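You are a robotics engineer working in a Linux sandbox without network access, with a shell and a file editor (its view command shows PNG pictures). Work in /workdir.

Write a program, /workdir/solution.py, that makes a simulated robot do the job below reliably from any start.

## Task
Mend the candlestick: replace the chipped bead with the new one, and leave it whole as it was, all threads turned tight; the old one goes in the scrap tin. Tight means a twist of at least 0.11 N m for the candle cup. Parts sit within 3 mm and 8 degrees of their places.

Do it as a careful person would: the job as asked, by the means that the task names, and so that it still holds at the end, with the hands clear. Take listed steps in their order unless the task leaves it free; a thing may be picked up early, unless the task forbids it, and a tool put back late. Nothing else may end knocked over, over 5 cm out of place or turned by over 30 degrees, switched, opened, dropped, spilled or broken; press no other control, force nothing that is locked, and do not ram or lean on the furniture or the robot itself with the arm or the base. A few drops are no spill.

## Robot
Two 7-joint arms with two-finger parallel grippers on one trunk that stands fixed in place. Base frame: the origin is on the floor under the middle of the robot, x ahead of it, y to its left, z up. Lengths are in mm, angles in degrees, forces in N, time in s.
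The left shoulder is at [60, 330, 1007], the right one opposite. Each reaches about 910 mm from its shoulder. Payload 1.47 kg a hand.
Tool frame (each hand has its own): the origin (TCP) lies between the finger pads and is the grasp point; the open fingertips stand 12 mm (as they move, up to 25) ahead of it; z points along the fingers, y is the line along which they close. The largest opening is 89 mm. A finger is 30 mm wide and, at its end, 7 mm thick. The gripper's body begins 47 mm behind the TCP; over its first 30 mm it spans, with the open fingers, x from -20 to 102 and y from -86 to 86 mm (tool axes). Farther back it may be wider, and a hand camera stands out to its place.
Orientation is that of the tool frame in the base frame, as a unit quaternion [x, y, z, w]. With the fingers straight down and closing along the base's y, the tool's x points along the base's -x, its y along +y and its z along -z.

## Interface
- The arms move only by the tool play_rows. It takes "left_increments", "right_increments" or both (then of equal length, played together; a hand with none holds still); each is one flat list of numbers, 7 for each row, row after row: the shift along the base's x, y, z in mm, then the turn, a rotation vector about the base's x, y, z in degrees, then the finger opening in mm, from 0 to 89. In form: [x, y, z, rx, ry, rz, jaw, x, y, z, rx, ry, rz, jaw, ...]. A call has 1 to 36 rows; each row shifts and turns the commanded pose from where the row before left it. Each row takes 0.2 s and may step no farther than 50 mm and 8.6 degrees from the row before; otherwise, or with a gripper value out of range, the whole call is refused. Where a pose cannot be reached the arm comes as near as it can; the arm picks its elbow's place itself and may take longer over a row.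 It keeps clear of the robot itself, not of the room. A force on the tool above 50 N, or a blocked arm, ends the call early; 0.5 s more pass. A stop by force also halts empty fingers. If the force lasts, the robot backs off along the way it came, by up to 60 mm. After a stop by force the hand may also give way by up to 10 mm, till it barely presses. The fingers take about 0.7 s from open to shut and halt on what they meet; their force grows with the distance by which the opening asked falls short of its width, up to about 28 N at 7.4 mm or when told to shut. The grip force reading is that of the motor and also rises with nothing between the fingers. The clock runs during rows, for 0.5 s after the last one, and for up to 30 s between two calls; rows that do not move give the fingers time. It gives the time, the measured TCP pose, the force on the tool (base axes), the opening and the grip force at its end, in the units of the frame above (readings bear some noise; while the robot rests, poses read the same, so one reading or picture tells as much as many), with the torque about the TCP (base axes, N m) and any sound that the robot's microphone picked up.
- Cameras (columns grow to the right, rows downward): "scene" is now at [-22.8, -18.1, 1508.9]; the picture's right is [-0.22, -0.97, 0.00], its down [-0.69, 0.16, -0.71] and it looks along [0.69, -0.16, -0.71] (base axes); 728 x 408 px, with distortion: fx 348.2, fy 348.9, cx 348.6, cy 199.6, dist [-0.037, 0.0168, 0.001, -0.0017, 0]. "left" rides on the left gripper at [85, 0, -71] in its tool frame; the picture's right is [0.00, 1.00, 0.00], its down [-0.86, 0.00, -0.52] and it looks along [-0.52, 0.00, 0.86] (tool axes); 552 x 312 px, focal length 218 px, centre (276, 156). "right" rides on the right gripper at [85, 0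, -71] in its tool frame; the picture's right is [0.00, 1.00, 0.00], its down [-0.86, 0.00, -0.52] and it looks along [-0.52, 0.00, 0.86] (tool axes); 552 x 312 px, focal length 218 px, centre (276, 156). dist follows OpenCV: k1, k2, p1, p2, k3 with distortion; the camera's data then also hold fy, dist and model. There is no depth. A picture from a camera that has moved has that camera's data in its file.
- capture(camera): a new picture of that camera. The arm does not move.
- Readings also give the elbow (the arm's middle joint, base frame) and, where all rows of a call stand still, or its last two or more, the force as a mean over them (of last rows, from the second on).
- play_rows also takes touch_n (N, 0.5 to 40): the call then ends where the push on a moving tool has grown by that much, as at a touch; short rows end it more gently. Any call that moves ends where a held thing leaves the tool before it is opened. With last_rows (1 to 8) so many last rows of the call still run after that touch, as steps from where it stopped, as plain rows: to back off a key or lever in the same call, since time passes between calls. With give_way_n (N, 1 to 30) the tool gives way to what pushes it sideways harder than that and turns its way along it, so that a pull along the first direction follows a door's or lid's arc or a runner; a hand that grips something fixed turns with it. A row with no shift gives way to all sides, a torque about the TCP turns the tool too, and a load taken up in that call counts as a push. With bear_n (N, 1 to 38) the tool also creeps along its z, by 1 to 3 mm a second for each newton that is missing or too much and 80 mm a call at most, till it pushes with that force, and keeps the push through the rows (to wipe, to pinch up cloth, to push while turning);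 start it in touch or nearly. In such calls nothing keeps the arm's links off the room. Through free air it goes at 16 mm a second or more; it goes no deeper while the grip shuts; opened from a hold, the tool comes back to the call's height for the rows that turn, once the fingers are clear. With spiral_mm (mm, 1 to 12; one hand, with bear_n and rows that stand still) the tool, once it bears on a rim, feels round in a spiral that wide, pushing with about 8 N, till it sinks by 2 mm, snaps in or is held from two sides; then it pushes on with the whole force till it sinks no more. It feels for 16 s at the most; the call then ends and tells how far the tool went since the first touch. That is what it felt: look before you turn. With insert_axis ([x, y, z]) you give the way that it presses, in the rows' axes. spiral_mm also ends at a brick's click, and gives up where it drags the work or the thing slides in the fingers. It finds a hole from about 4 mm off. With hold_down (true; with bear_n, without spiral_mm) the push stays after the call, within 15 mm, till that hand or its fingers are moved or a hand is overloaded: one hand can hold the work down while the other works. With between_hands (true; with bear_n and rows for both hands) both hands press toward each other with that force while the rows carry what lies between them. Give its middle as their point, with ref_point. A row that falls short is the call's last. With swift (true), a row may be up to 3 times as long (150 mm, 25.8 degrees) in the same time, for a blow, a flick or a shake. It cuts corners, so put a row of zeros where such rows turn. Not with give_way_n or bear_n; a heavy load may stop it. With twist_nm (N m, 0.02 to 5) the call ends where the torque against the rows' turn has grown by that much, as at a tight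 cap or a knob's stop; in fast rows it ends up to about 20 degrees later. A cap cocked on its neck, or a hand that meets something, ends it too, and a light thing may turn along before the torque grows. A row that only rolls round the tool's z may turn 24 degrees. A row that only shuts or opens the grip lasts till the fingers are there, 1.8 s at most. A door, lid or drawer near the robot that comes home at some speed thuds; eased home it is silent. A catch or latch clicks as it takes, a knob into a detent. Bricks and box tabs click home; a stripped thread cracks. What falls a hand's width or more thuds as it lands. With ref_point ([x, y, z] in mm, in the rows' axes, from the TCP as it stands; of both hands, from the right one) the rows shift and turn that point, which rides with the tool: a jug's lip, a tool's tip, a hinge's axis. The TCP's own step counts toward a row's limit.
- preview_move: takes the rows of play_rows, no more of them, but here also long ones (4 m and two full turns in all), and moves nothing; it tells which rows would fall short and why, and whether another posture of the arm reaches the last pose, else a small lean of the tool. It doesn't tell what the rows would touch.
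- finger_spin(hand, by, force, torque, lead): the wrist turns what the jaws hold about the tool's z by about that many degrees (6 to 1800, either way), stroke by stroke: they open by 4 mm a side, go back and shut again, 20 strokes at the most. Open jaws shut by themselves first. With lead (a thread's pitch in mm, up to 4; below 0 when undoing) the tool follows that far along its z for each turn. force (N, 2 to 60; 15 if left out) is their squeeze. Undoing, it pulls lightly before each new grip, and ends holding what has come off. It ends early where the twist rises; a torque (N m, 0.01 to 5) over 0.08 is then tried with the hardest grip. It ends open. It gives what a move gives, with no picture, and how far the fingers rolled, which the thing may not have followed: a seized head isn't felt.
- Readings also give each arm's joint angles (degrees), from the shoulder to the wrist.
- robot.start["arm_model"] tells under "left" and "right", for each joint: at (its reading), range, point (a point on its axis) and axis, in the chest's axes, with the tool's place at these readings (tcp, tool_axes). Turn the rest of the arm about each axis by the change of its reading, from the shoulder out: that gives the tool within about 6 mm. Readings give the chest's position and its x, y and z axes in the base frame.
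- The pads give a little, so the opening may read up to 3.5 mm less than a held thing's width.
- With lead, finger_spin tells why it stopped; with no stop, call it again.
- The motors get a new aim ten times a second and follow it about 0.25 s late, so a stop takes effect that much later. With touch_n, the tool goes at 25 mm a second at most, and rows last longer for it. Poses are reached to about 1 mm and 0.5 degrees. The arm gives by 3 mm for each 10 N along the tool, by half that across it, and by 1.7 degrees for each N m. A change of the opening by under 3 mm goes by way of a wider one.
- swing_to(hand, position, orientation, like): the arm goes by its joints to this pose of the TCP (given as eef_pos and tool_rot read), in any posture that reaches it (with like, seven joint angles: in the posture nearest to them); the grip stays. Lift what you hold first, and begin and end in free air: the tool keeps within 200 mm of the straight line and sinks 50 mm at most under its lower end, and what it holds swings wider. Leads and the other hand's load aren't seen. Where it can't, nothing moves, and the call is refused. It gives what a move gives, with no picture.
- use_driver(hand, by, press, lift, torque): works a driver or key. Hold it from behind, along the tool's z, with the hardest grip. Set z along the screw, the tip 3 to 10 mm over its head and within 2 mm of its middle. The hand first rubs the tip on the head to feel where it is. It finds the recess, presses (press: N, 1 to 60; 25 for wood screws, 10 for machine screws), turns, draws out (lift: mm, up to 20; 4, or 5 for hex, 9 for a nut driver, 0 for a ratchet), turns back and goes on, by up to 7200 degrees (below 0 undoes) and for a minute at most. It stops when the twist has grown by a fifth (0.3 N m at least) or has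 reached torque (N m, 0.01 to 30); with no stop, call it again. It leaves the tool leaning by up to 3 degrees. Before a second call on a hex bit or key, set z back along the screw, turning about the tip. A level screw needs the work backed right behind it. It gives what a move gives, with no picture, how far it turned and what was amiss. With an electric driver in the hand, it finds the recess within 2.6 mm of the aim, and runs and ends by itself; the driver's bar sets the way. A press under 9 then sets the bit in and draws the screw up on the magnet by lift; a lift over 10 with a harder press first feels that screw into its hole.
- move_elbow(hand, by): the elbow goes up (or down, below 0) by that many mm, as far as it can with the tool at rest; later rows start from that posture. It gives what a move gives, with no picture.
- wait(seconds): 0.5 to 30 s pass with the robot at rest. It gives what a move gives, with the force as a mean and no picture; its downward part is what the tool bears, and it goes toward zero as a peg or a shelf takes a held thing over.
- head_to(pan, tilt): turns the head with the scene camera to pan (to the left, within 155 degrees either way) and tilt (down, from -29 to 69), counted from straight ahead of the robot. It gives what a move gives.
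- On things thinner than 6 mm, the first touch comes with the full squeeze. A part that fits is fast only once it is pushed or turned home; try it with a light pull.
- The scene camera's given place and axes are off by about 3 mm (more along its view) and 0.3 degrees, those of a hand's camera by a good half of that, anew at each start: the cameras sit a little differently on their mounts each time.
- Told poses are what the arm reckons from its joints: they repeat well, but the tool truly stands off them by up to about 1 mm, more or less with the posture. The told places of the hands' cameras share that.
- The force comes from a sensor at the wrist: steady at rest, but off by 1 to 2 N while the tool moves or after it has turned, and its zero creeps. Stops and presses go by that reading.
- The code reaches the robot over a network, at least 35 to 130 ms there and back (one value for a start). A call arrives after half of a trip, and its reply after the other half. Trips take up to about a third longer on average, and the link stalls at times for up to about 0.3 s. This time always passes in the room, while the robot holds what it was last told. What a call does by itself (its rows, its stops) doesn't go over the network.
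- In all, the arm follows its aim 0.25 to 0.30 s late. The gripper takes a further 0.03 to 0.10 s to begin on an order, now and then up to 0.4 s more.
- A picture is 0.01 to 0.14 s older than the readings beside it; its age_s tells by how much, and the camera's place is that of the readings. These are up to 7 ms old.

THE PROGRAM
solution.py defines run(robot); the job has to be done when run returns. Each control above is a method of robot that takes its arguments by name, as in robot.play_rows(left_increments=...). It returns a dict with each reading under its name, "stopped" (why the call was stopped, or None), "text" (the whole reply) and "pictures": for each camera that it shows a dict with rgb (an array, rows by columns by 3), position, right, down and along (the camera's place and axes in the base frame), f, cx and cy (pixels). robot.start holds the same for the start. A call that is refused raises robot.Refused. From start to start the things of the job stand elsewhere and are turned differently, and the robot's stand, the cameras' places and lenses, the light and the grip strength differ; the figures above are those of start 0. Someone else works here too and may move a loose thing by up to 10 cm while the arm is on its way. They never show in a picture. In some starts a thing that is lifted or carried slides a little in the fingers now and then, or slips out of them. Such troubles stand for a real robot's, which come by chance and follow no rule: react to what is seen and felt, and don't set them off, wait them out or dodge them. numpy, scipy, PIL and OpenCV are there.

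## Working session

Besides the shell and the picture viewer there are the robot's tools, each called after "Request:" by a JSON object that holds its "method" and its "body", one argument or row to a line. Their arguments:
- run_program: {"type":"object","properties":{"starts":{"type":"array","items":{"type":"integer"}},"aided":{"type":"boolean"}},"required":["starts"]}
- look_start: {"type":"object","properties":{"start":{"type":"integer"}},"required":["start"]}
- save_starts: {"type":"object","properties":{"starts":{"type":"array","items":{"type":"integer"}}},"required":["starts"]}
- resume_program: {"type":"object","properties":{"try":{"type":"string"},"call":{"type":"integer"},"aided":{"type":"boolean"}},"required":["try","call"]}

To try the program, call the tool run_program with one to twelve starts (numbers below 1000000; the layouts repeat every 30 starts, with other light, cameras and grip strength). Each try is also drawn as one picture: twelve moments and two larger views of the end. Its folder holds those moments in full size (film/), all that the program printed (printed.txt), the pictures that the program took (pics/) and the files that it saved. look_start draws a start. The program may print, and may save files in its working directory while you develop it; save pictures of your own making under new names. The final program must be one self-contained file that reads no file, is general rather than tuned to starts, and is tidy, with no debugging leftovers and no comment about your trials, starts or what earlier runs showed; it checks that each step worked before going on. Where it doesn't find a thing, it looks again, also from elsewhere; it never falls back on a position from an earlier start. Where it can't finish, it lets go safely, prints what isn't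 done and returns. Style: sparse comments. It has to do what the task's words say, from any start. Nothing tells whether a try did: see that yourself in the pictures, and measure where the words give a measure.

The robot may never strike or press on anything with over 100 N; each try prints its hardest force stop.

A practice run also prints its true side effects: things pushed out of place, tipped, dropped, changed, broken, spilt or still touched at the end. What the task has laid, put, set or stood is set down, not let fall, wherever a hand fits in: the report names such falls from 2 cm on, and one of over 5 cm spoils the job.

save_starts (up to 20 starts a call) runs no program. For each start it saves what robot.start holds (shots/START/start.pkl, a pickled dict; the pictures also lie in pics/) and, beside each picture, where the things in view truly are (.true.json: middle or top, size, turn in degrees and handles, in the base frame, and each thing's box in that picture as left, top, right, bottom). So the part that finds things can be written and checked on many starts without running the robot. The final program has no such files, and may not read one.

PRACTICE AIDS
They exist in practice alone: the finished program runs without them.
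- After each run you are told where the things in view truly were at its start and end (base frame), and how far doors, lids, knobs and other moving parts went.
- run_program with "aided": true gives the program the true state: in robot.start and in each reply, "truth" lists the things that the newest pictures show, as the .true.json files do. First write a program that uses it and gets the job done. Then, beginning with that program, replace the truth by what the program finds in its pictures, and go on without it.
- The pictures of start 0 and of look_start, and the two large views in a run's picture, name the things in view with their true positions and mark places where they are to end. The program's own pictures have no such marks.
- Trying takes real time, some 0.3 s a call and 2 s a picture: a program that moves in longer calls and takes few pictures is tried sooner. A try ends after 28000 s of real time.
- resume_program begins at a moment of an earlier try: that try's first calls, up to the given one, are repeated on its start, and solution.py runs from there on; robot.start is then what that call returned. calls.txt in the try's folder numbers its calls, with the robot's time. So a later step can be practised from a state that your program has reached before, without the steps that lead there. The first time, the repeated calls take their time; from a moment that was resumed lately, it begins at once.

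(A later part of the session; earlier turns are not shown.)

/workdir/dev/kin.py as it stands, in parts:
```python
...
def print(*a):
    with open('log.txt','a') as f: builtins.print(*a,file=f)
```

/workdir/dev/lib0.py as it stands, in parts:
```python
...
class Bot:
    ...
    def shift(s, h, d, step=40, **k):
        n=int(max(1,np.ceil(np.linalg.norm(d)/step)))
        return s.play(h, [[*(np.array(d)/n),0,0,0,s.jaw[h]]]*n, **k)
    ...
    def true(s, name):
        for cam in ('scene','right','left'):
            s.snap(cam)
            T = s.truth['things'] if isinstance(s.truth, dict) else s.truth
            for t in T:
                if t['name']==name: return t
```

View /workdir/v/m.png

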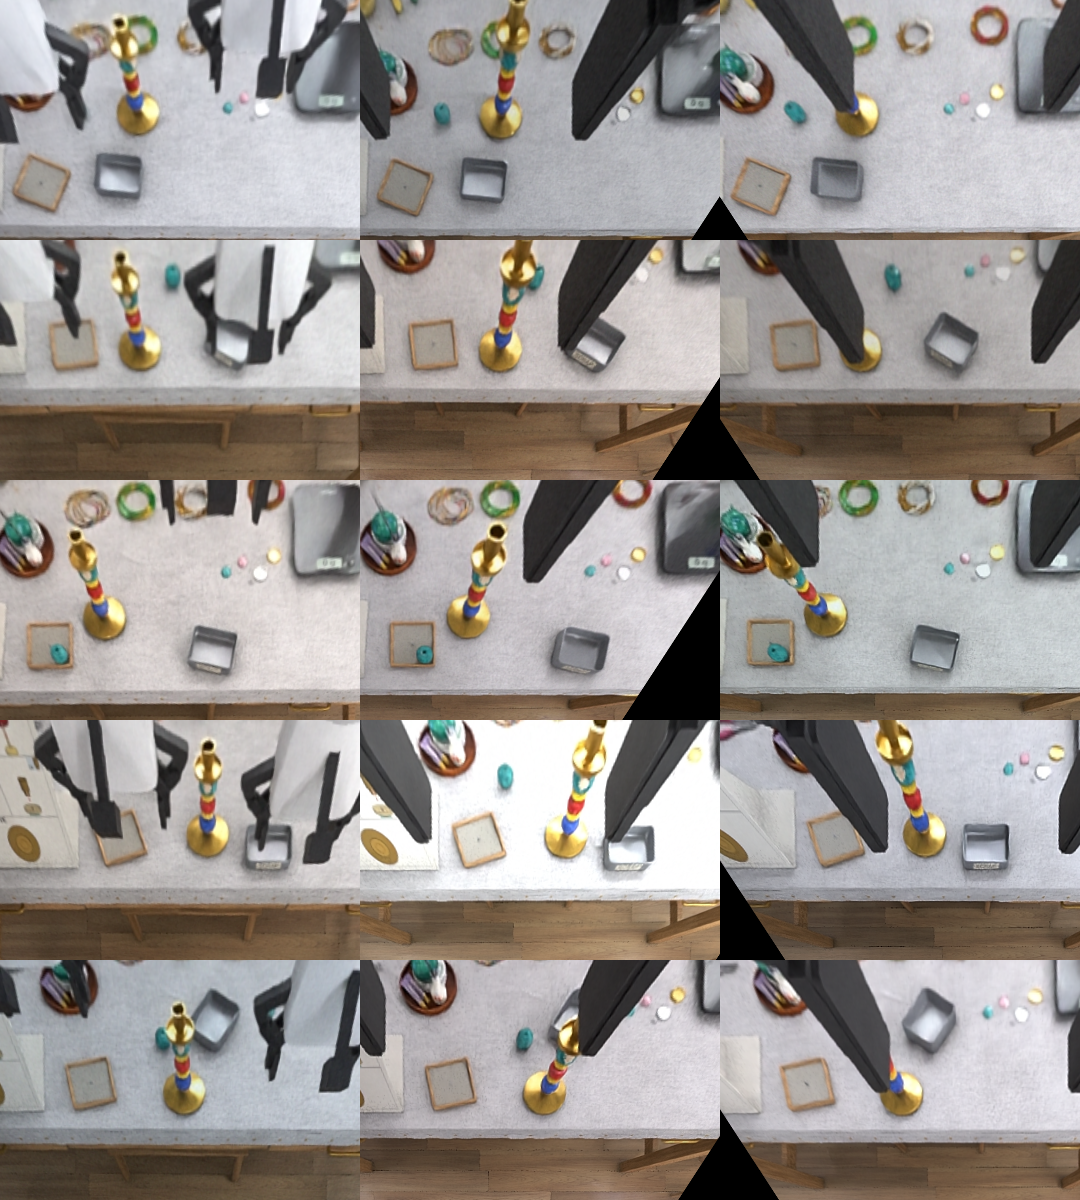

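```bash
cd /workdir; mkdir -p src; cat > src/00_head.py <<'E'
"""Replace the chipped bead of a candlestick and screw its candle cup back on."""
import cv2
import numpy as np
from scipy.spatial.transform import Rotation

TABLE = 760.0
UP = np.array([0.0, 0.0, 1.0])
SIDES = {"left": 1, "right": -1}

# Turned parts as convex pieces: (colour, [(radius, height over the part's origin), ...]).
BEAD = [("teal", [(9.5, -15), (15, -11), (18.3, -5.5), (19.4, 0), (18.3, 5.5), (15, 11), (9.5, 15)])]
DISH = [("brass", [(14, -7.5), (28, -1.5), (28, 7.5)])]
CUP = [("brass", [(7.5, -9), (12.6, -6), (12.6, 16)]),
       ("brass", [(13.5, 16), (13.5, 19)]),
       ("brass", [(7.5, -19), (7.5, -9)])]
FOOT = [("brass", [(52, 0), (52, 7), (13, 22)])]
ROD = [("brass", [(2.5, 140), (2.5, 158), (1.5, 159)])]
LOWER_BEADS = [(None, [(10, 26), (19, 34), (20, 41), (19, 48), (10, 56)]),
               (None, [(15, 56), (18, 77), (18, 89), (15, 110)])]


def vec(*values):
    return np.array(values, float)


def norm(v):
    return float(np.linalg.norm(v))


def unit(v):
    return np.asarray(v, float) / max(norm(v), 1e-9)


def at_height(point, z):
    return vec(point[0], point[1], z)


def apart(a, b):
    return float(np.hypot(a[0] - b[0], a[1] - b[1]))


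def angle(a, b):
    return float(np.degrees(np.arccos(np.clip(unit(a) @ unit(b), -1, 1))))


def turn(axis, degrees):
    return Rotation.from_rotvec(unit(axis) * degrees, degrees=True).as_matrix()


def ramp(x, zero, one):
    return np.clip((x - zero) / (one - zero), 0, 1)


def raised(shape, height):
    return [(colour, [(r, z + height) for r, z in profile]) for colour, profile in shape]


def box(xs, ys, zs):
    return np.array([[x, y, z] for x in xs for y in ys for z in zs], float)


E
cat > src/10_view.py <<'E'
class View:
    """One picture with its camera model, colour maps and the pixels that the robot hides."""

    HUES = {"teal": (180, 22, 0.22), "blue": (228, 20, 0.3), "red": (356, 14, 0.4), "brass": (45, 15, 0.3)}

    def __init__(self, picture, bodies=(), shift=np.zeros(3)):
        self.axes = np.array([picture["right"], picture["down"], picture["along"]], float)
        self.pos = np.array(picture["position"], float) + shift @ self.axes
        self.focal = vec(picture["f"], picture.get("fy", picture["f"]))
        self.centre = vec(picture["cx"], picture["cy"])
        self.dist = np.array(picture.get("dist", np.zeros(5)), float)
        rgb = np.asarray(picture["rgb"], np.float32) / 255
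        self.open = np.ones(rgb.shape[:2], np.float32)
        for body in bodies:
            self.hide(body)
        self.rgb = self.balanced(rgb)
        smooth = cv2.GaussianBlur(self.rgb, (0, 0), 0.6)
        self.hue, self.sat, self.val = cv2.split(cv2.cvtColor(smooth, cv2.COLOR_RGB2HSV))
        self.maps = {}

    def balanced(self, rgb):
        """Scale the channels so that the grey bench top reads (1, 1, 1)."""
        pixels = cv2.blur(rgb, (3, 3))[::4, ::4][self.open[::4, ::4] > 0]
        if len(pixels):
            top = pixels.max(1)
            pixels = pixels[(top - pixels.min(1) < 0.25 * top) & (top > 0.55 * np.percentile(top, 90))]
        return rgb / np.median(pixels, 0) if len(pixels) > 50 else rgb / np.float32(0.7)

    def project(self, points, shift=0.0):
        q = (np.asarray(points, float) - self.pos) @ self.axes.T - shift
        xy = q[..., :2] / np.maximum(q[..., 2:], 1.0)
        if self.dist.any():
            k1, k2, p1, p2, k3 = self.dist
            x, y = xy[..., 0], xy[..., 1]
            r2 = np.minimum(x * x + y * y, 4)
            k = 1 + r2 * (k1 + r2 * (k2 + r2 * k3))
            xy = np.stack([x * k + 2 * p1 * x * y + p2 * (r2 + 2 * x * x),
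                           y * k + 2 * p2 * x * y + p1 * (r2 + 2 * y * y)], -1)
        return np.clip(xy * self.focal + self.centre, -9000, 9000)

    def ray(self, pixel):
        guess = np.array(pixel, float)
        for _ in range(6):
            way = unit(np.append((guess - self.centre) / self.focal, 1) @ self.axes)
            guess += pixel - self.project(self.pos + 500 * way)
        return way

    def on_level(self, pixel, z):
        way = self.ray(pixel)
        return self.pos + way * (z - self.pos[2]) / min(way[2], -1e-3)

    def hull(self, points):
        return cv2.convexHull(self.project(points).astype(np.float32))[:, 0]

    def hide(self, points):
        ahead = points[(points - self.pos) @ self.axes[2] > 15]
        if len(ahead) > 2:
            cv2.fillConvexPoly(self.open, np.round(self.hull(ahead)).astype(np.int32), 0)

    def colour(self, name):
        if name not in self.maps:
            hue, spread, sat = self.HUES[name]
            off = np.abs((self.hue - hue + 180) % 360 - 180)
            self.maps[name] = (ramp(off, spread + 5, spread - 5) * ramp(self.sat, sat - 0.1, sat + 0.1)
                               * ramp(self.sat * self.val, 0.04, 0.12))
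        return self.maps[name]

    @staticmethod
    def sample(image, pixels):
        flat = np.asarray(pixels, np.float32)
        flat = flat.reshape(flat.shape[0] if flat.ndim > 2 else 1, -1, 2)
        values = cv2.remap(image, flat, None, cv2.INTER_LINEAR)
        return values.reshape(np.shape(pixels)[:-1] + image.shape[2:])


def axes_about(axis):
    x = unit(np.cross([0, 1, 0] if abs(axis[1]) < 0.9 else [1, 0, 0], axis))
    return np.column_stack([x, np.cross(axis, x), axis])


def revolve(profile, count=48):
    a = np.linspace(0, 2 * np.pi, count, endpoint=False)
    return np.vstack([np.column_stack([r * np.cos(a), r * np.sin(a), np.full(count, z)]) for r, z in profile])


def outline(view, shape, pos, rot):
    """Points on the visible outline of a shape: its own coordinates, image normals and colours."""
    hulls = []
    for _, profile in shape:
        local = revolve(profile)
        pixels = view.project(pos + local @ rot.T).astype(np.float32)
        order = cv2.convexHull(pixels, returnPoints=False)[:, 0]
        order = np.append(order, order[0])
        hulls.append((local[order], pixels[order]))
    points, normals, colours = [], [], []
    for index, (local, pixels) in enumerate(hulls):
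        steps = np.diff(pixels, axis=0)
        length = np.append(0, np.cumsum(np.linalg.norm(steps, axis=1)))
        if shape[index][0] is None or not 10 < length[-1] < 3000:
            continue
        others = [hull for i, (_, hull) in enumerate(hulls) if i != index]
        for s in np.arange(0.1, length[-1], max(2.0, length[-1] / 70)):
            i = np.searchsorted(length, s) - 1
            part = (s - length[i]) / (length[i + 1] - length[i])
            normal = unit([steps[i, 1], -steps[i, 0]])
            outside = tuple(float(v) for v in pixels[i] + part * steps[i] + 1.5 * normal)
            if all(cv2.pointPolygonTest(hull, outside, False) < 0 for hull in others):
                points.append(local[i] + part * (local[i + 1] - local[i]))
                normals.append(normal)
                colours.append(shape[index][0])
    points, normals = np.reshape(points, (-1, 3)), np.reshape(normals, (-1, 2))
    if not colours:
        return points, normals, np.array(colours)
    seen = view.sample(view.open, view.project(pos + points @ rot.T) + normals) > 0.99
    return points[seen], normals[seen], np.array(colours)[seen]


def find_edges(view, pixels, normals, colours, reach):
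    """Along each normal, the offset at which the part's colour ends, and whether there is one."""
    step, pad = 0.5, 5
    offsets = np.arange(-reach - pad * step, reach + pad * step + 0.01, step)
    lines = pixels[:, None] + offsets[None, :, None] * normals[:, None]
    rgb = view.sample(view.rgb, lines)
    rgb = rgb - 0.6 * rgb.mean(-1, keepdims=True)
    own = np.zeros(lines.shape[:2])
    for name in set(colours):
        own[colours == name] = view.sample(view.colour(name), lines[colours == name])
    change = np.linalg.norm(np.roll(rgb, 1, 1) - np.roll(rgb, -1, 1), axis=-1)
    inside = np.maximum(np.roll(own, 2, 1), np.roll(own, pad, 1))
    score = change * np.maximum(inside - 0.8 * np.roll(own, -pad, 1), 0) * (1 - 0.4 * np.abs(offsets) / reach)
    best = pad + score[:, pad:-pad].argmax(1)
    near = best[:, None] + np.arange(-2, 3)
    weight = np.take_along_axis(change, near, 1) ** 2 + 1e-9
    return (offsets[near] * weight).sum(1) / weight.sum(1), score[np.arange(len(best)), best] > 0.03


class Fit:
    """Pose of a shape from its outline in one or more views.

    give is how far each unknown may stray: the place along the frame's axes (mm), the tilt about
    the frame's x and y (degrees), and the camera on its mount (mm).
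    """

    def __init__(self, views, shape, pos, axis=UP, give=(20, 20, 0, 0, 0, 0), frame=np.eye(3), reach=8):
        self.start, self.frame = (np.array(pos, float), axes_about(axis)), frame
        scale = np.append(give[:5], [give[5]] * 3).astype(float)
        free = np.flatnonzero(scale)
        x = np.zeros(8)
        self.score, self.count = 0.0, 0
        for span in (reach, reach, reach / 2, 3, 2.5, 2.5):
            marks = [self.mark(view, shape, x, span) for view in views]
            marks = [m for m in marks if m]
            if not marks:
                break
            found = np.concatenate([m[4] for m in marks])
            for _ in range(4):
                miss = self.misses(marks, x)
                slopes = np.column_stack([(self.misses(marks, x + 0.01 * np.eye(8)[i]) - miss) / 0.01 for i in free])
                weight = 0.3 * found / (1 + (miss / (0.3 * span)) ** 2)
                prior = 1 / scale[free] ** 2
                x[free] -= np.linalg.solve(slopes.T @ (slopes * weight[:, None]) + np.diag(prior),
                                           slopes.T @ (weight * miss) + prior * x[free])
            self.count = len(found)
            self.score = float(np.sum(found * ramp(np.abs(self.misses(marks, x)), 2.0, 0.7)) / max(self.count, 20))
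        self.pos, rot = self.pose(x)
        self.axis, self.camera_shift = rot[:, 2], x[5:]

    def pose(self, x):
        tilt = Rotation.from_rotvec(self.frame[:, :2] @ x[3:5], degrees=True).as_matrix()
        return self.start[0] + self.frame @ x[:3], tilt @ self.start[1]

    def mark(self, view, shape, x, span):
        pos, rot = self.pose(x)
        points, normals, colours = outline(view, shape, pos - x[5:] @ view.axes, rot)
        if not len(points):
            return None
        pixels = view.project(pos + points @ rot.T, x[5:])
        offsets, found = find_edges(view, pixels, normals, colours, span)
        return view, points, normals, pixels + offsets[:, None] * normals, found

    def misses(self, marks, x):
        pos, rot = self.pose(x)
        return np.concatenate([((view.project(pos + points @ rot.T, x[5:]) - edges) * normals).sum(1)
                               for view, points, normals, edges, _ in marks])


E
cat > dev/tools.py <<'E'
import pickle,glob,json,sys,time
np.set_printoptions(precision=2,suppress=True,linewidth=200)
def draw(view,shape,pos,axis=UP,shift=np.zeros(3),sc=4,margin=12,size=None):
    rot=axes_about(axis); pts,n,col=outline(view,shape,pos-shift@view.axes,rot)
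    allp=view.project(pos+np.vstack([revolve(p) for _,p in shape])@rot.T,shift)
    H,W=view.open.shape
    x0,y0=np.clip(allp.min(0)-margin,0,[W-20,H-20]).astype(int); x1,y1=np.clip(allp.max(0)+margin,20,[W,H]).astype(int)
    if size: sc=size/max(x1-x0,y1-y0)
    im=np.clip(view.rgb*190*(0.7+0.3*view.open[...,None])+(1-view.open[...,None])*[30,0,30],0,255).astype(np.uint8)[y0:y1,x0:x1,::-1]
    im=cv2.resize(im,None,fx=sc,fy=sc,interpolation=cv2.INTER_CUBIC)
    if len(pts):
        px=view.project(pos+pts@rot.T,shift)
        o,f=find_edges(view,px,n,col,2.5)
        for p,e,ff in zip(px,px+o[:,None]*n,f):
            a=tuple(np.round((p-[x0,y0]+.5)*sc-.5).astype(int)); b=tuple(np.round((e-[x0,y0]+.5)*sc-.5).astype(int))
            if ff: cv2.line(im,a,b,(255,0,0),1)
            cv2.circle(im,a,1,(0,0,255) if ff else (0,0,0),-1)
    return np.ascontiguousarray(im[::-1,::-1]) if W==552 else im
def sheet(ims,cols,labels=None,out='v/m.png'):
    H=max(i.shape[0] for i in ims);W=max(i.shape[1] for i in ims)
    ims=[cv2.copyMakeBorder(i,0,H-i.shape[0],0,W-i.shape[1],0) for i in ims]
    for i,l in zip(ims,labels or []): cv2.putText(i,str(l),(2,12),0,0.42,(0,0,0),3); cv2.putText(i,str(l),(2,12),0,0.42,(0,255,255),1)
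    while len(ims)%cols: ims.append(np.zeros_like(ims[0]))
    cv2.imwrite(out,np.vstack([np.hstack(ims[i:i+cols]) for i in range(0,len(ims),cols)]))
E
cat > env.py <<'E'
import glob
for f in sorted(glob.glob('/workdir/src/*.py'))+['/workdir/dev/tools.py']: exec(compile(open(f).read(),f,'exec'))
E
cat > t.py <<'E'
from env import *
vs=[View(pickle.load(open(f'runs/004_start0/v{i}.pkl','rb'))['pic']) for i in range(6)]
S=FOOT+LOWER_BEADS+raised(BEAD,125)+raised(DISH,147.5)+raised(CUP,169)
t=time.time();f=Fit(vs,S,[693,-60,760],give=(20,20,0,0,0,2));print(f.pos,f.camera_shift,f.score,time.time()-t)
sheet([draw(vs[i],S,f.pos,shift=f.camera_shift,sc=3.6) for i in (2,3,5)],3)
E
python3 t.py
```

```text
[688.83 -62.76 760.  ] [ 1.32 -3.21 -4.7 ] 0.6267811156291053 0.6734330654144287
```

View /workdir/v/m.png

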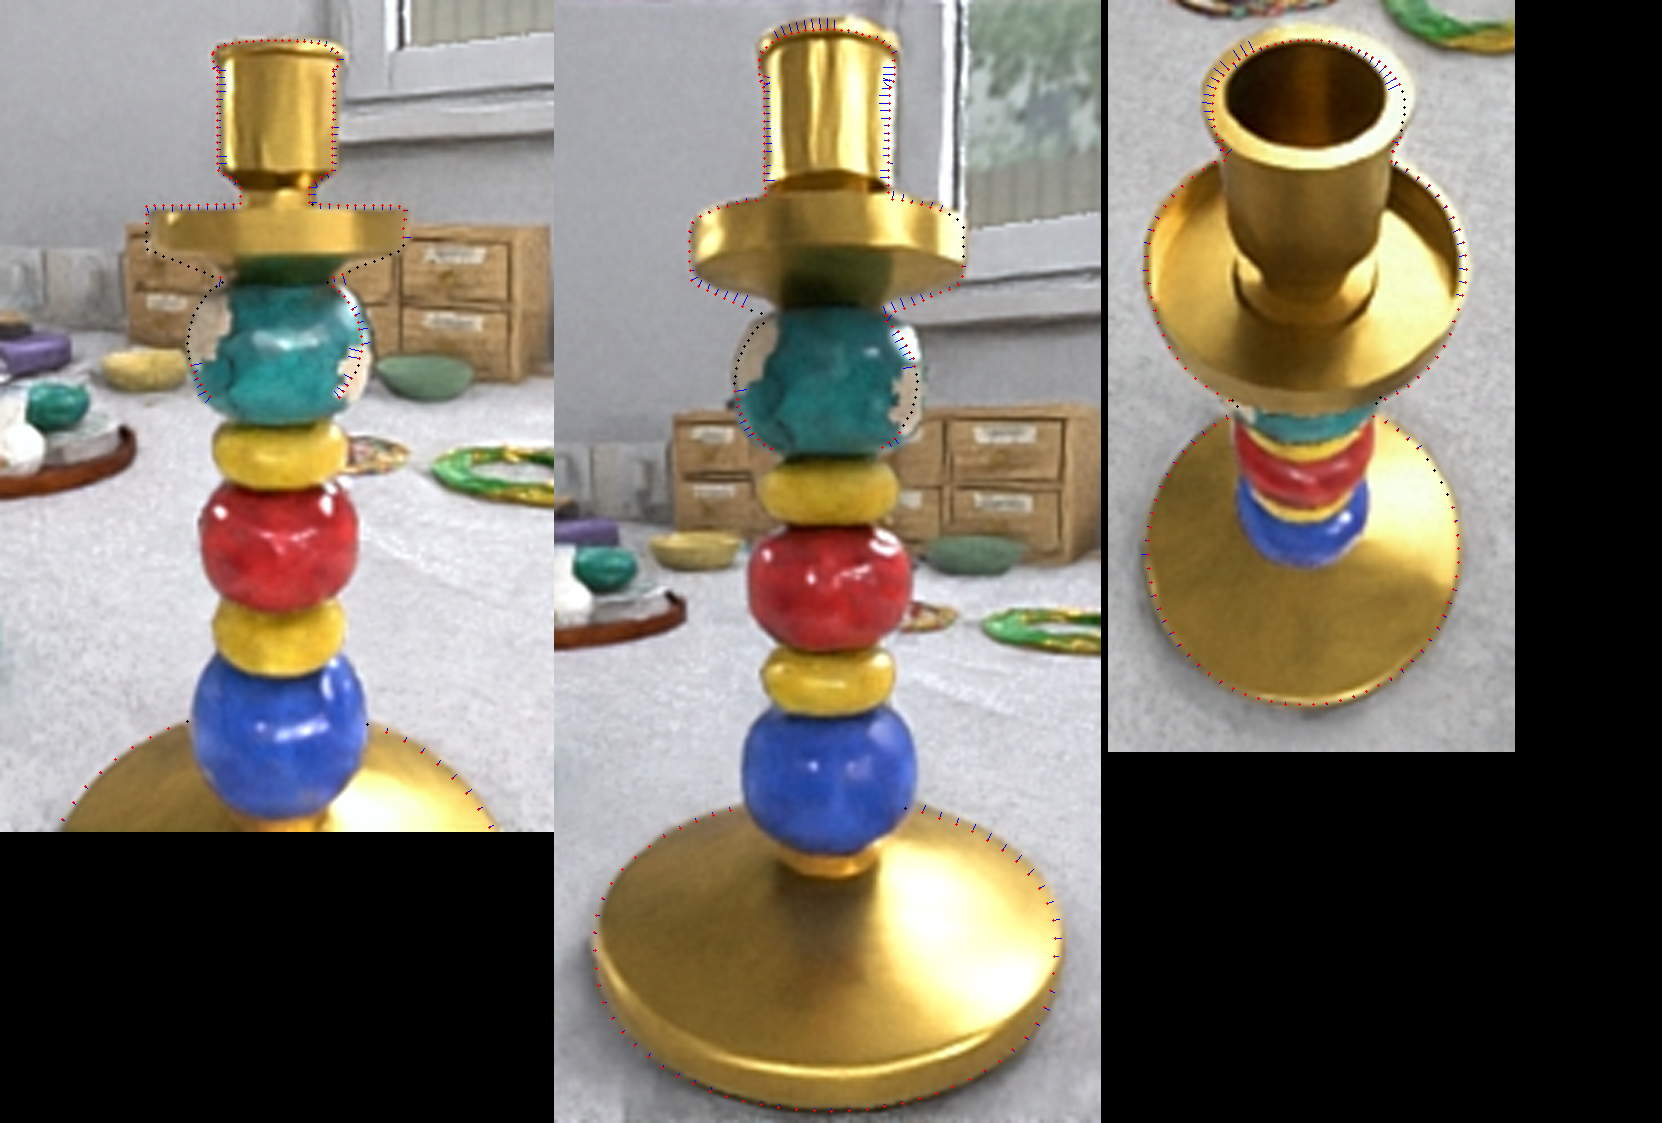

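```bash
cd /workdir; cat > src/30_robot.py <<'E'
def tool_rot(yaw, lean=(0.0, 0.0)):
    """Fingers down with the camera toward yaw, then leant by a level rotation vector (degrees)."""
    tilt = Rotation.from_rotvec([lean[0], lean[1], 0], degrees=True).as_matrix()
    return tilt @ turn(UP, yaw) @ np.diag([1.0, -1.0, -1.0])


def yaw_and_lean(rot):
    lean = (unit(np.cross(-UP, rot[:, 2])) * angle(-UP, rot[:, 2]))[:2]
    x = Rotation.from_rotvec([-lean[0], -lean[1], 0], degrees=True).apply(rot[:, 0])
    return float(np.degrees(np.arctan2(x[1], x[0]))), lean


def wrap(degrees):
    return (degrees + 180) % 360 - 180


def tip_ahead(opening):
    return 25 - 13 * (max(opening - 6, 0) / 83) ** 2


def hand_boxes(opening):
    """Fingers, knuckles, body, wrist and camera as boxes in the tool frame."""
    half = opening / 2
    boxes = [((-16, 16), sorted((s * half, s * (half + 8))), (-12, tip_ahead(opening))) for s in (1, -1)]
    boxes += [((-16, 16), sorted((s * half, s * (half + 17))), (-30, tip_ahead(opening) - 15)) for s in (1, -1)]
    boxes += [((-18, 18), sorted((s * half, s * (half + 42))), (-80, -30)) for s in (1, -1)]
    return boxes + [((-25, 35), (-55, 55), (-100, -47)), ((-45, 45), (-45, 45), (-260, -100)),
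                    ((30, 102), (-24, 24), (-105, -47))]


class Chain:
    """Kinematics of one arm in the base frame."""

    def __init__(self, model, chest, chest_axes):
        frame = np.array(chest_axes, float).T
        self.zero = np.array(model["at"], float)
        self.low, self.high = np.array(model["range"], float).T
        self.points = np.array(model["point"], float) @ frame.T + chest
        self.axes = np.array([unit(a) for a in model["axis"]]) @ frame.T
        self.tcp = frame @ model["tcp"] + chest
        self.rot = frame @ np.array(model["tool_axes"], float).T

    def forward(self, joints):
        turns = Rotation.from_rotvec(self.axes * (joints - self.zero)[:, None], degrees=True).as_matrix()
        rot, shift, points, axes = np.eye(3), np.zeros(3), [], []
        for point, axis, step in zip(self.points, self.axes, turns):
            points.append(rot @ point + shift)
            axes.append(rot @ axis)
            shift, rot = shift + rot @ (point - step @ point), rot @ step
        return rot @ self.tcp + shift, rot @ self.rot, np.array(points), np.array(axes)

    def inverse(self, pos, rot, joints):
        """Joint angles for a pose with the elbow up and some room to every limit, or None."""
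        joints, free = np.array(joints, float), [0, 1, 3, 4, 5, 6]
        for _ in range(40):
            now, now_rot, points, axes = self.forward(joints)
            miss = np.append(pos - now, 300 * Rotation.from_matrix(rot @ now_rot.T).as_rotvec())
            if norm(miss) < 1:
                return joints
            slopes = np.vstack([np.cross(axes, now - points).T, 300 * axes.T])[:, free]
            step = np.degrees(slopes.T @ np.linalg.solve(slopes @ slopes.T + 100 * np.eye(6), miss))
            joints[free] += step * min(1, 20 / np.abs(step).max())
            joints = np.clip(joints, self.low + 12, self.high - 12)
        return None


E
cat > src/20_find.py <<'E'
GRID_STEP = 2.5
GRID = np.stack(np.meshgrid(np.arange(300, 1050, GRID_STEP), np.arange(-550, 650, GRID_STEP), [TABLE],
                            indexing="ij"), -1)[:, :, 0]


def disc(radius):
    size = 2 * int(round(radius)) + 1
    return cv2.getStructuringElement(cv2.MORPH_ELLIPSE, (size, size))


def best_cell(score):
    cell = np.unravel_index(score.argmax(), score.shape)
    return GRID[cell].copy(), float(score[cell])


def find_candlestick(views):
    """The place where a red bead stands over a blue bead over a brass foot."""
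    total = 0.0
    for view in views:
        blue, red, brass = (cv2.GaussianBlur(view.sample(view.colour(name) * view.open, view.project(GRID + z * UP)),
                                             (0, 0), size / GRID_STEP)
                            for name, z, size in (("blue", 38, 12), ("red", 82, 12), ("brass", 8, 30)))
        total = total + np.sqrt(blue * red) * ramp(brass, 0.05, 0.25)
    place, score = best_cell(total)
    return place if score > 0.25 else None


def blobs(view, colour, z):
    """Patches of a colour as (place at height z, diameter in mm, share of plain surroundings)."""
    mask = cv2.morphologyEx((view.colour(colour) * view.open > 0.5).astype(np.uint8), cv2.MORPH_CLOSE, disc(1))
    for contour in cv2.findContours(mask, cv2.RETR_EXTERNAL, cv2.CHAIN_APPROX_NONE)[0]:
        moments = cv2.moments(cv2.convexHull(contour))
        if moments["m00"] < 12:
            continue
        pixel = vec(moments["m10"], moments["m01"]) / moments["m00"]
        place = view.on_level(pixel, z)
        radius = np.sqrt(moments["m00"] / np.pi) + 0.5
        slant = view.ray(pixel) @ view.axes[2]
        ring = pixel + revolve([(1.6 * radius, 0), (2.0 * radius, 0)], 24)[:, :2]
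        seen = view.sample(view.open, ring) > 0.5
        plain = seen & (view.sample(view.sat, ring) < 0.22) & (view.sample(view.val, ring) > 0.45)
        yield place, 2 * radius * norm(place - view.pos) * slant ** 1.5 / view.focal[0], plain.sum() / max(seen.sum(), 1)


def tin_kernels(yaw):
    """Filters that sum the edges along the long and the short sides of the tin's rim."""
    along, across = turn(UP, yaw)[:2, :2].T
    kernels = []
    for way, normal, half, offset in ((along, across, 45, 44), (across, along, 35, 54)):
        for sign in (1, -1):
            kernel = np.zeros((61, 61), np.uint8)
            ends = [30 + (sign * offset * normal + t * way)[::-1] / GRID_STEP for t in (-half, half)]
            cv2.line(kernel, *(tuple(int(v) for v in np.round(16 * e)) for e in ends), 255, 1, cv2.LINE_AA, 4)
            kernels.append((kernel.astype(np.float32) / kernel.sum(), normal))
    return kernels


def find_tin(views):
    """Place and yaw of the grey tin, from the four sides of its rim."""
    maps = []
    for view in views:
        pixels = view.project(GRID + 27 * UP)
        seen = cv2.erode(view.sample(view.open, pixels), disc(2))
        grey = cv2.GaussianBlur(view.sample(view.val, pixels), (0, 0), 0.7)
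        coloured = ramp(view.sample(view.sat * np.minimum(view.val, 0.6), pixels), 0.08, 0.14)
        usable = seen * (1 - cv2.dilate(coloured, disc(2)))
        slopes = np.stack(np.gradient(grey), -1) * usable[..., None]
        dark = ramp(grey, 0.85, 0.65) * usable
        near, far = (cv2.boxFilter(dark, -1, (n, n), normalize=False) for n in (59, 75))
        alone = ramp((far - near) / (75 ** 2 - 59 ** 2), 0.45, 0.1)
        maps.append((slopes, alone * ramp(cv2.blur(coloured * seen, (41, 41)), 0.4, 0.1)))
    best = (None, 0.0, 0.0)
    for yaw in range(0, 180, 6):
        kernels = tin_kernels(yaw)
        sides = np.zeros((4,) + GRID.shape[:2], np.float32)
        for side, (kernel, normal) in zip(sides, kernels):
            edges = sum(weight * cv2.dilate(ramp(np.abs(slopes @ normal) - np.abs(slopes @ [-normal[1], normal[0]]),
                                                 0.01, 0.05), disc(1)) for slopes, weight in maps)
            side += cv2.filter2D(edges.astype(np.float32), -1, kernel)
        place, score = best_cell(np.prod(np.maximum(sides, 0), 0) ** 0.25)
        if score > best[2]:
            best = (place, float(yaw), score)
    return best


E
cat >> dev/tools.py <<'E'
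def bodies_of(d,model=None):
    out=[]
    for h in SIDES:
        p=np.array(d[h+'_eef_pos']);R=Rotation.from_quat(d[h+'_tool_rot']).as_matrix()
        out+=[(h,i,p+box(*b)@R.T) for i,b in enumerate(hand_boxes(d[h+'_grip_width']))]
        c=Chain((model or d['arm_model'])[h],np.array(d['chest position']),d['chest axes'])
        P=c.forward(np.array(d[h+'_joint angles']))[2]; cube=box(*[(-60,60)]*3)
        J=[P[1],P[3],P[5],p-250*R[:,2]]
        out+=[(h,99,np.vstack([a+cube,b+cube])) for a,b in zip(J,J[1:])]
    return out
def mkview(d,c,model=None): return View(d['pictures'][c],[b for h,i,b in bodies_of(d,model) if h!=c or i<6])
def start(s):
    d=pickle.load(open(f'/workdir/shots/{s}/start.pkl','rb')); T={}
    for c in ('scene','left','right'):
        for t in json.load(open(f'/workdir/shots/{s}/pics/000_{c}.true.json'))['things']: T[t['name']]=t
    return d,[mkview(d,c) for c in ('scene','left','right')],T
E
cat > t.py <<'E'
from env import *
for s in range(30):
    d,vs,T=start(s); t=time.time()
    c=find_candlestick(vs); t1=time.time(); tin=find_tin(vs); t2=time.time()
    nb=np.array(T['new bead']['centre'])
    B=[[('*' if apart(p,nb)<20 else 'c' if 0 else '')+f'{dd:.0f}/{pl:.1f}' for p,dd,pl in blobs(v,'teal',775) if 24<dd<70 and 350<p[0]<950 and abs(p[1])<450] for v in vs]
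    print(s,(c-T['candle cup']['centre'])[:2],(tin[0]-T['stick scrap']['top'])[:2],round((tin[1]-T['stick scrap']['yaw']+90)%180-90),round(tin[2],2),' | '.join(' '.join(b) for b in B))
print(t1-t,t2-t1)
E
python3 t.py
```

```text
0 [-1.  2.] [ 2.  -0.5] -2 2.39 *39/1.0 | 53/0.9 *39/1.0 | 30/0.4
1 [-6.  2.] [-1.5  2. ] -1 2.2 55/0.9 | 58/0.8 *38/1.0 | 50/0.8 *39/1.0 31/0.3
2 [-7.  -1.5] [ 1. -2.] 0 2.31  | 29/0.4 34/0.9 *39/1.0 | *39/1.0
3 [-5.5  0. ] [3.  0.5] 0 2.77 *41/1.0 | 53/0.9 *39/1.0 | 49/0.8 *39/1.0
4 [-4.5 -1.5] [2. 1.] 3 2.44 *40/1.0 28/0.8 | 45/0.9 *40/1.0 | 49/0.9 *39/0.9
5 [-3.5  2. ] [1.  5.5] -3 2.26 *31/0.9 | 52/0.9 *38/1.0 | 24/0.5
6 [-7.   2.5] [-3.5  0. ] 2 1.32 *38/1.0 | *30/0.8 37/0.5 | *37/1.0
7 [-8. -2.] [ 0. -1.] 3 2.7 *40/1.0 | 57/0.8 *39/1.0 | 53/0.9 *40/1.0
8 [-9.  5.] [1.5 2.5] -1 2.63 *40/0.9 52/0.9 | 54/0.9 *39/0.9 | *39/0.8
9 [-8.5 -1.5] [-1.  -0.5] 0 2.57 *38/1.0 | 53/0.9 | *39/1.0 27/0.3
10 [-4.  0.] [ 0.  -3.5] -1 2.47 *40/0.8 | 52/0.9 29/0.4 *41/0.9 | *39/0.7
11 [-9.  0.] [1.5 2. ] -2 2.62 *40/1.0 | 56/0.8 *40/1.0 | 49/0.9 *40/0.8
12 [-9.5  3.5] [-1.  0.] 0 2.56 *36/0.8 35/0.7 | 55/0.8 | *37/1.0
13 [-7.5 -1. ] [-1.5 -0.5] -1 2.68 *40/1.0 | 54/0.8 *40/1.0 | 49/0.8 *39/0.8
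14 [-7.   1.5] [1.5 0. ] 0 2.75  | 55/0.8 *39/1.0 | 46/0.9 *36/1.0
15 [-11.5  -0.5] [-4. -1.] 1 1.65 *36/1.0 | 51/1.0 *39/1.0 | *40/1.0
16 [-4.5  3. ] [3.  1.5] 1 2.08 *40/1.0 | 50/0.9 *39/1.0 | *39/1.0
17 [-6.5 -1. ] [-0.5  0.5] 0 2.76 *39/0.9 39/0.9 | 56/0.8 *41/0.9 | *41/0.8
18 [-5.  -2.5] [ 2.5 -2.5] 0 2.39 *40/1.0 | 34/1.0 *38/1.0 | 46/1.0 24/0.5 *39/1.0
19 [-9.5  0. ] [-2.   2.5] 0 2.68 *41/1.0 | 54/0.9 *40/1.0 | 41/0.9 *38/1.0
20 [-10.  -1.] [-3.  -0.5] -1 2.63  | 53/0.8 37/0.5 *39/1.0 | 
21 [-10.5   1. ] [-1.5  0.5] 0 2.69 *39/0.8 54/0.8 | 56/0.8 *41/0.9 | *41/0.8
22 [-6.5 -0.5] [1.  2.5] -1 2.73 *41/1.0 | 54/0.9 *39/1.0 | 47/0.9 *24/0.7
23 [-7. -1.] [0. 4.] -1 1.91  | 51/0.9 *38/1.0 | 32/0.5
24 [-8.5 -0.5] [ 1. -1.] 3 2.65 *41/1.0 | 52/0.9 *39/1.0 | *40/1.0
25 [-4.  -1.5] [ 3. -3.] -1 2.28 *39/1.0 | 52/0.9 *39/1.0 28/0.4 | 
26 [-8.5 -4. ] [-5.  -3.5] 3 1.77 *36/0.7 | 55/0.8 *39/1.0 | 
27 [-3.  5.] [-3.  6.] -4 2.26  | 52/0.9 *39/1.0 | 
28 [-6.5 -2. ] [-1. -2.] -1 2.73 *40/1.0 54/0.9 | 55/0.8 *31/0.7 | *39/1.0 29/0.4
29 [-5.5 -1.5] [0.5 0. ] 0 2.66 *41/0.8 | 56/0.8 24/0.3 *41/0.9 | 50/0.8 *40/0.8
0.17380619049072266 4.884236574172974
```

```bash
cd /workdir; cat > t.py <<'E'
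from env import *
ims=[]
for s in (4,23,26,13):
    d,vs,T=start(s)
    for v in vs:
        sm=cv2.GaussianBlur(v.rgb,(0,0),1.2)
        val=sm.mean(-1); warm=((sm[...,0]+sm[...,1])/2-sm[...,2])/np.maximum(val,.2); g=(sm[...,1]-sm[...,0])/np.maximum(val,.2)
        gr=np.hypot(*np.gradient(val))
        im=np.clip(np.stack([128+g*1200,gr*5000,128+warm*1200],-1),0,255).astype(np.uint8)*(v.open[...,None]>0)
        ims.append(cv2.resize(im,(520,292)))
sheet(ims,3)
E
python3 t.py
```

```text
(no output)
```

View /workdir/v/m.png

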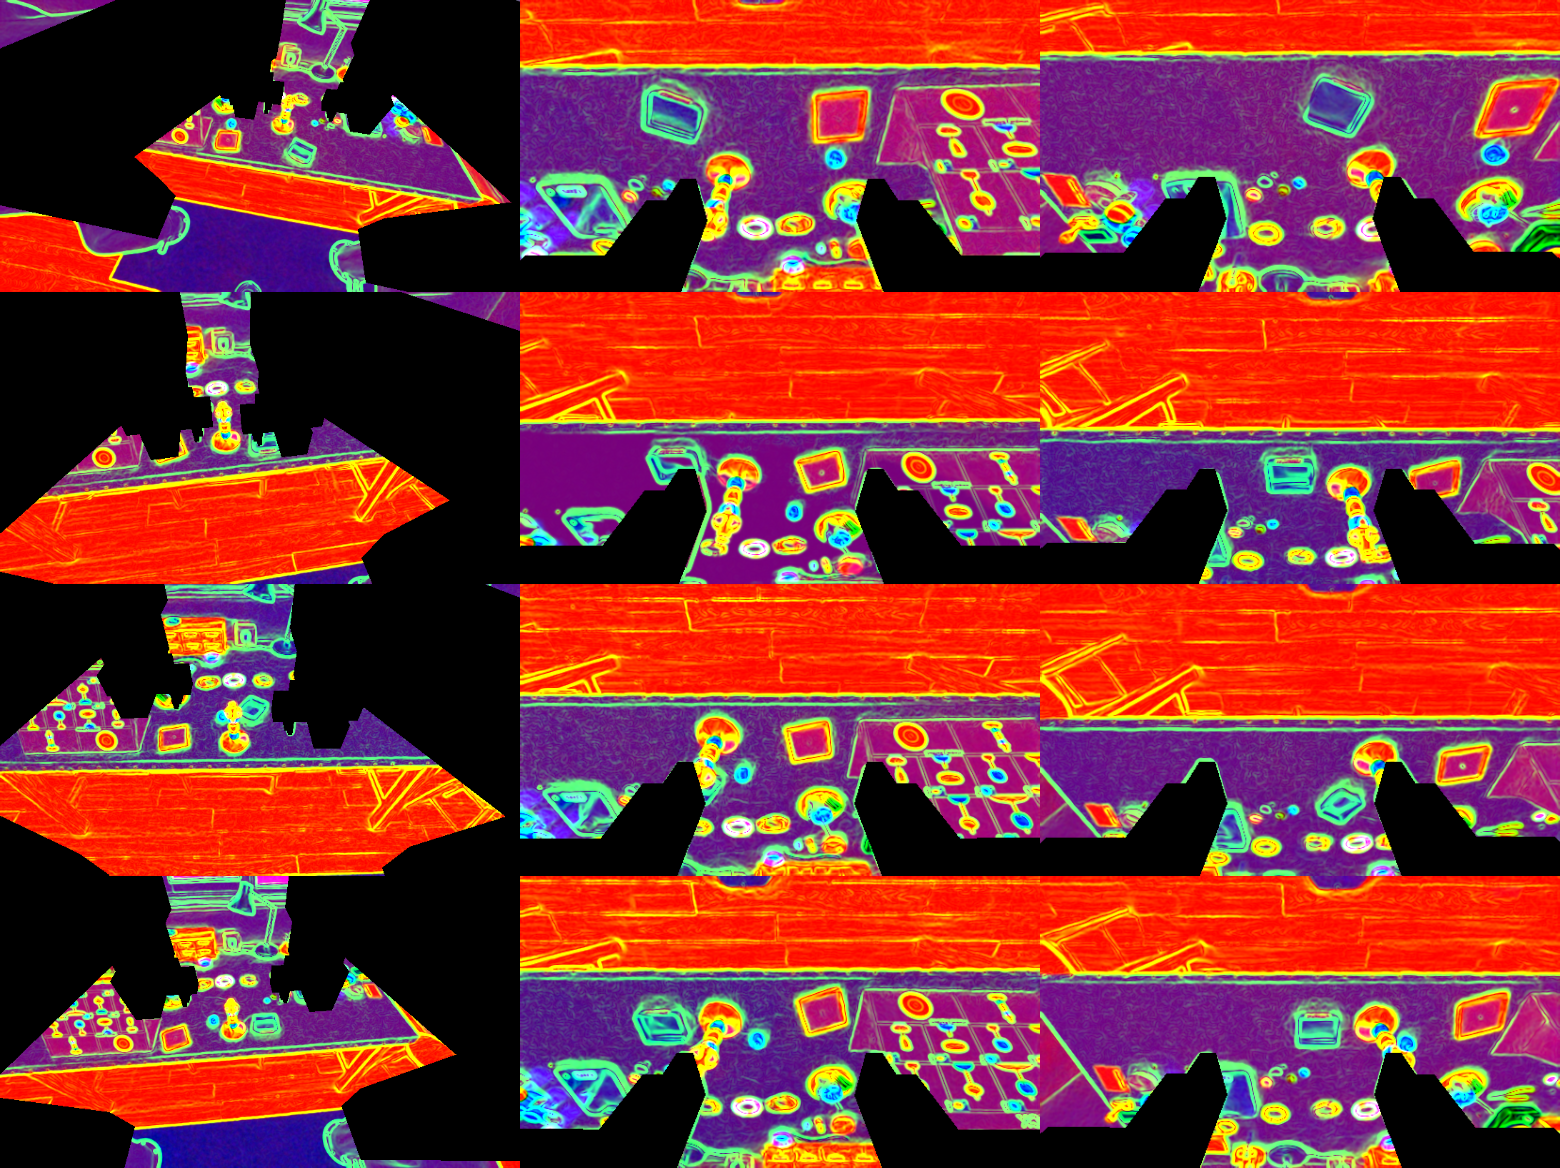

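```bash
cd /workdir; cat > src/25_bench.py <<'E'
def bare_bench(view):
    """Grid cells where this view shows nothing but the bench top."""
    pixels = view.project(GRID)
    rgb = cv2.GaussianBlur(view.sample(cv2.GaussianBlur(view.rgb, (0, 0), 0.8), pixels), (0, 0), 1.3)
    grey = np.maximum(rgb.mean(-1), 0.05)
    reach = np.linalg.norm(GRID[..., :2] - view.pos[:2], axis=-1) < 1.6 * (view.pos[2] - TABLE)
    plain = (reach & (view.sample(view.open, pixels) > 0.99) & (grey > 0.55)
             & (np.ptp(rgb, axis=-1) < 0.09 * grey) & (np.hypot(*np.gradient(grey)) < 0.016))
    plain = cv2.morphologyEx(cv2.medianBlur(plain.astype(np.uint8), 3), cv2.MORPH_OPEN, disc(4))
    count, labels, stats, _ = cv2.connectedComponentsWithStats(plain, connectivity=4)
    warmth = (rgb[..., :2].mean(-1) - rgb[..., 2]) / grey
    keep = [i for i in range(1, count)
            if stats[i, cv2.CC_STAT_AREA] * GRID_STEP ** 2 > 12000 and np.median(warmth[labels == i]) < 0.022]
    return np.isin(labels, keep).astype(np.uint8)


def cell_of(points):
    cells = np.round((np.asarray(points)[..., :2] - GRID[0, 0, :2]) / GRID_STEP).astype(int)
    cells = np.clip(cells, 0, np.array(GRID.shape[:2]) - 1)
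    return cells[..., 0], cells[..., 1]


def grid_distance(point):
    return np.hypot(GRID[..., 0] - point[0], GRID[..., 1] - point[1])


class Bench:
    """An upper bound on the height of what stands on the bench, lowered by each line of sight."""

    TALLEST = 270

    def __init__(self):
        self.bound = np.full(GRID.shape[:2], self.TALLEST, np.float32)

    def add(self, view):
        above = view.pos[2] - TABLE
        bare = bare_bench(view)
        row, column = (view.pos[:2] - GRID[0, 0, :2]) / GRID_STEP
        for z in np.arange(0, min(self.TALLEST, 0.8 * above), 10):
            k = 1 - z / above
            clear = cv2.warpAffine(bare, vec([k, 0, column * (1 - k)], [0, k, row * (1 - k)]), bare.shape[::-1],
                                   flags=cv2.INTER_NEAREST)
            self.bound[(clear > 0) & (self.bound > z)] = z

    def front(self):
        rows = np.flatnonzero((self.bound == 0).sum(1) * GRID_STEP > 150)
        return float(GRID[rows[0] if len(rows) else 0, 0, 0])

    def heights(self):
        return np.where(GRID[..., 0] < self.front() + 20, 0, self.bound).astype(np.float32)


E
sed -i 's/(("blue", 38, 12), ("red", 82, 12)/(("blue", 32, 12), ("red", 77, 12)/' src/20_find.py
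cat > t.py <<'E'
from env import *
ims=[];L=[]
for s in (0,2,4,6,10,13,16,21,23,26,28,29):
    d,vs,T=start(s); b=Bench(); t=time.time()
    for v in vs: b.add(v)
    if s==0:
        for i in (0,4,5): b.add(View(pickle.load(open(f'runs/004_start0/v{i}.pkl','rb'))['pic']))
    h=b.heights(); im=cv2.applyColorMap(np.clip(h,0,255).astype(np.uint8),cv2.COLORMAP_JET); im[b.bound==0]=200
    ims.append(cv2.resize(im[::-1,::-1],None,fx=.7,fy=.7)); L.append(f'{s} {b.front()} {(find_candlestick(vs)-T["candle cup"]["centre"])[:2]}')
print(time.time()-t)
sheet(ims,4,L)
E
python3 t.py
```

```text
0.39781785011291504
```

View /workdir/v/m.png

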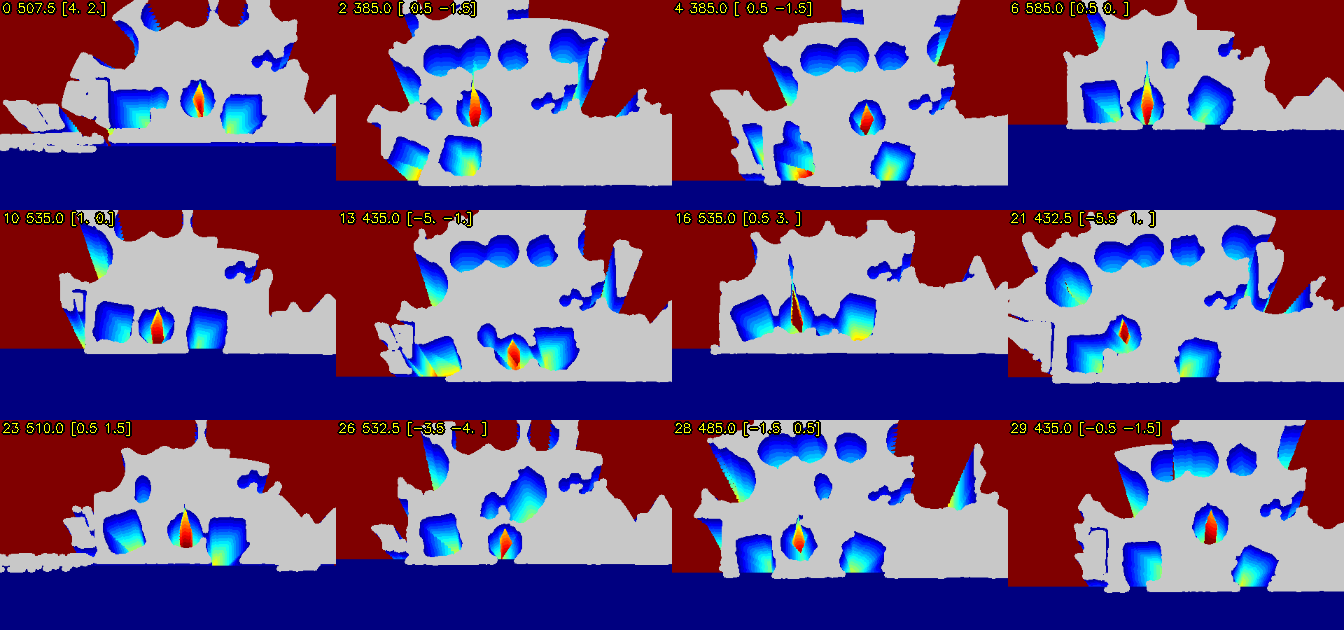

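```bash
cd /workdir; python3 - <<'E'
s=open('src/25_bench.py').read()
a=s.index('    plain = cv2.morphologyEx'); b=s.index('def cell_of')
s=s[:a]+'''    if not plain.any():
        return plain.astype(np.uint8)
    warmth = cv2.GaussianBlur((rgb[..., :2].mean(-1) - rgb[..., 2]) / grey, (0, 0), 1)
    plain &= warmth < np.percentile(warmth[plain], 40) + 0.022
    plain = cv2.morphologyEx(cv2.medianBlur(plain.astype(np.uint8), 3), cv2.MORPH_OPEN, disc(4))
    _, labels, stats, _ = cv2.connectedComponentsWithStats(plain, connectivity=4)
    return plain * (stats[:, cv2.CC_STAT_AREA] * GRID_STEP ** 2 > 12000)[labels]


'''+s[b:]
open('src/25_bench.py','w').write(s)
E
python3 t.py
```

```text
0.37935495376586914
```

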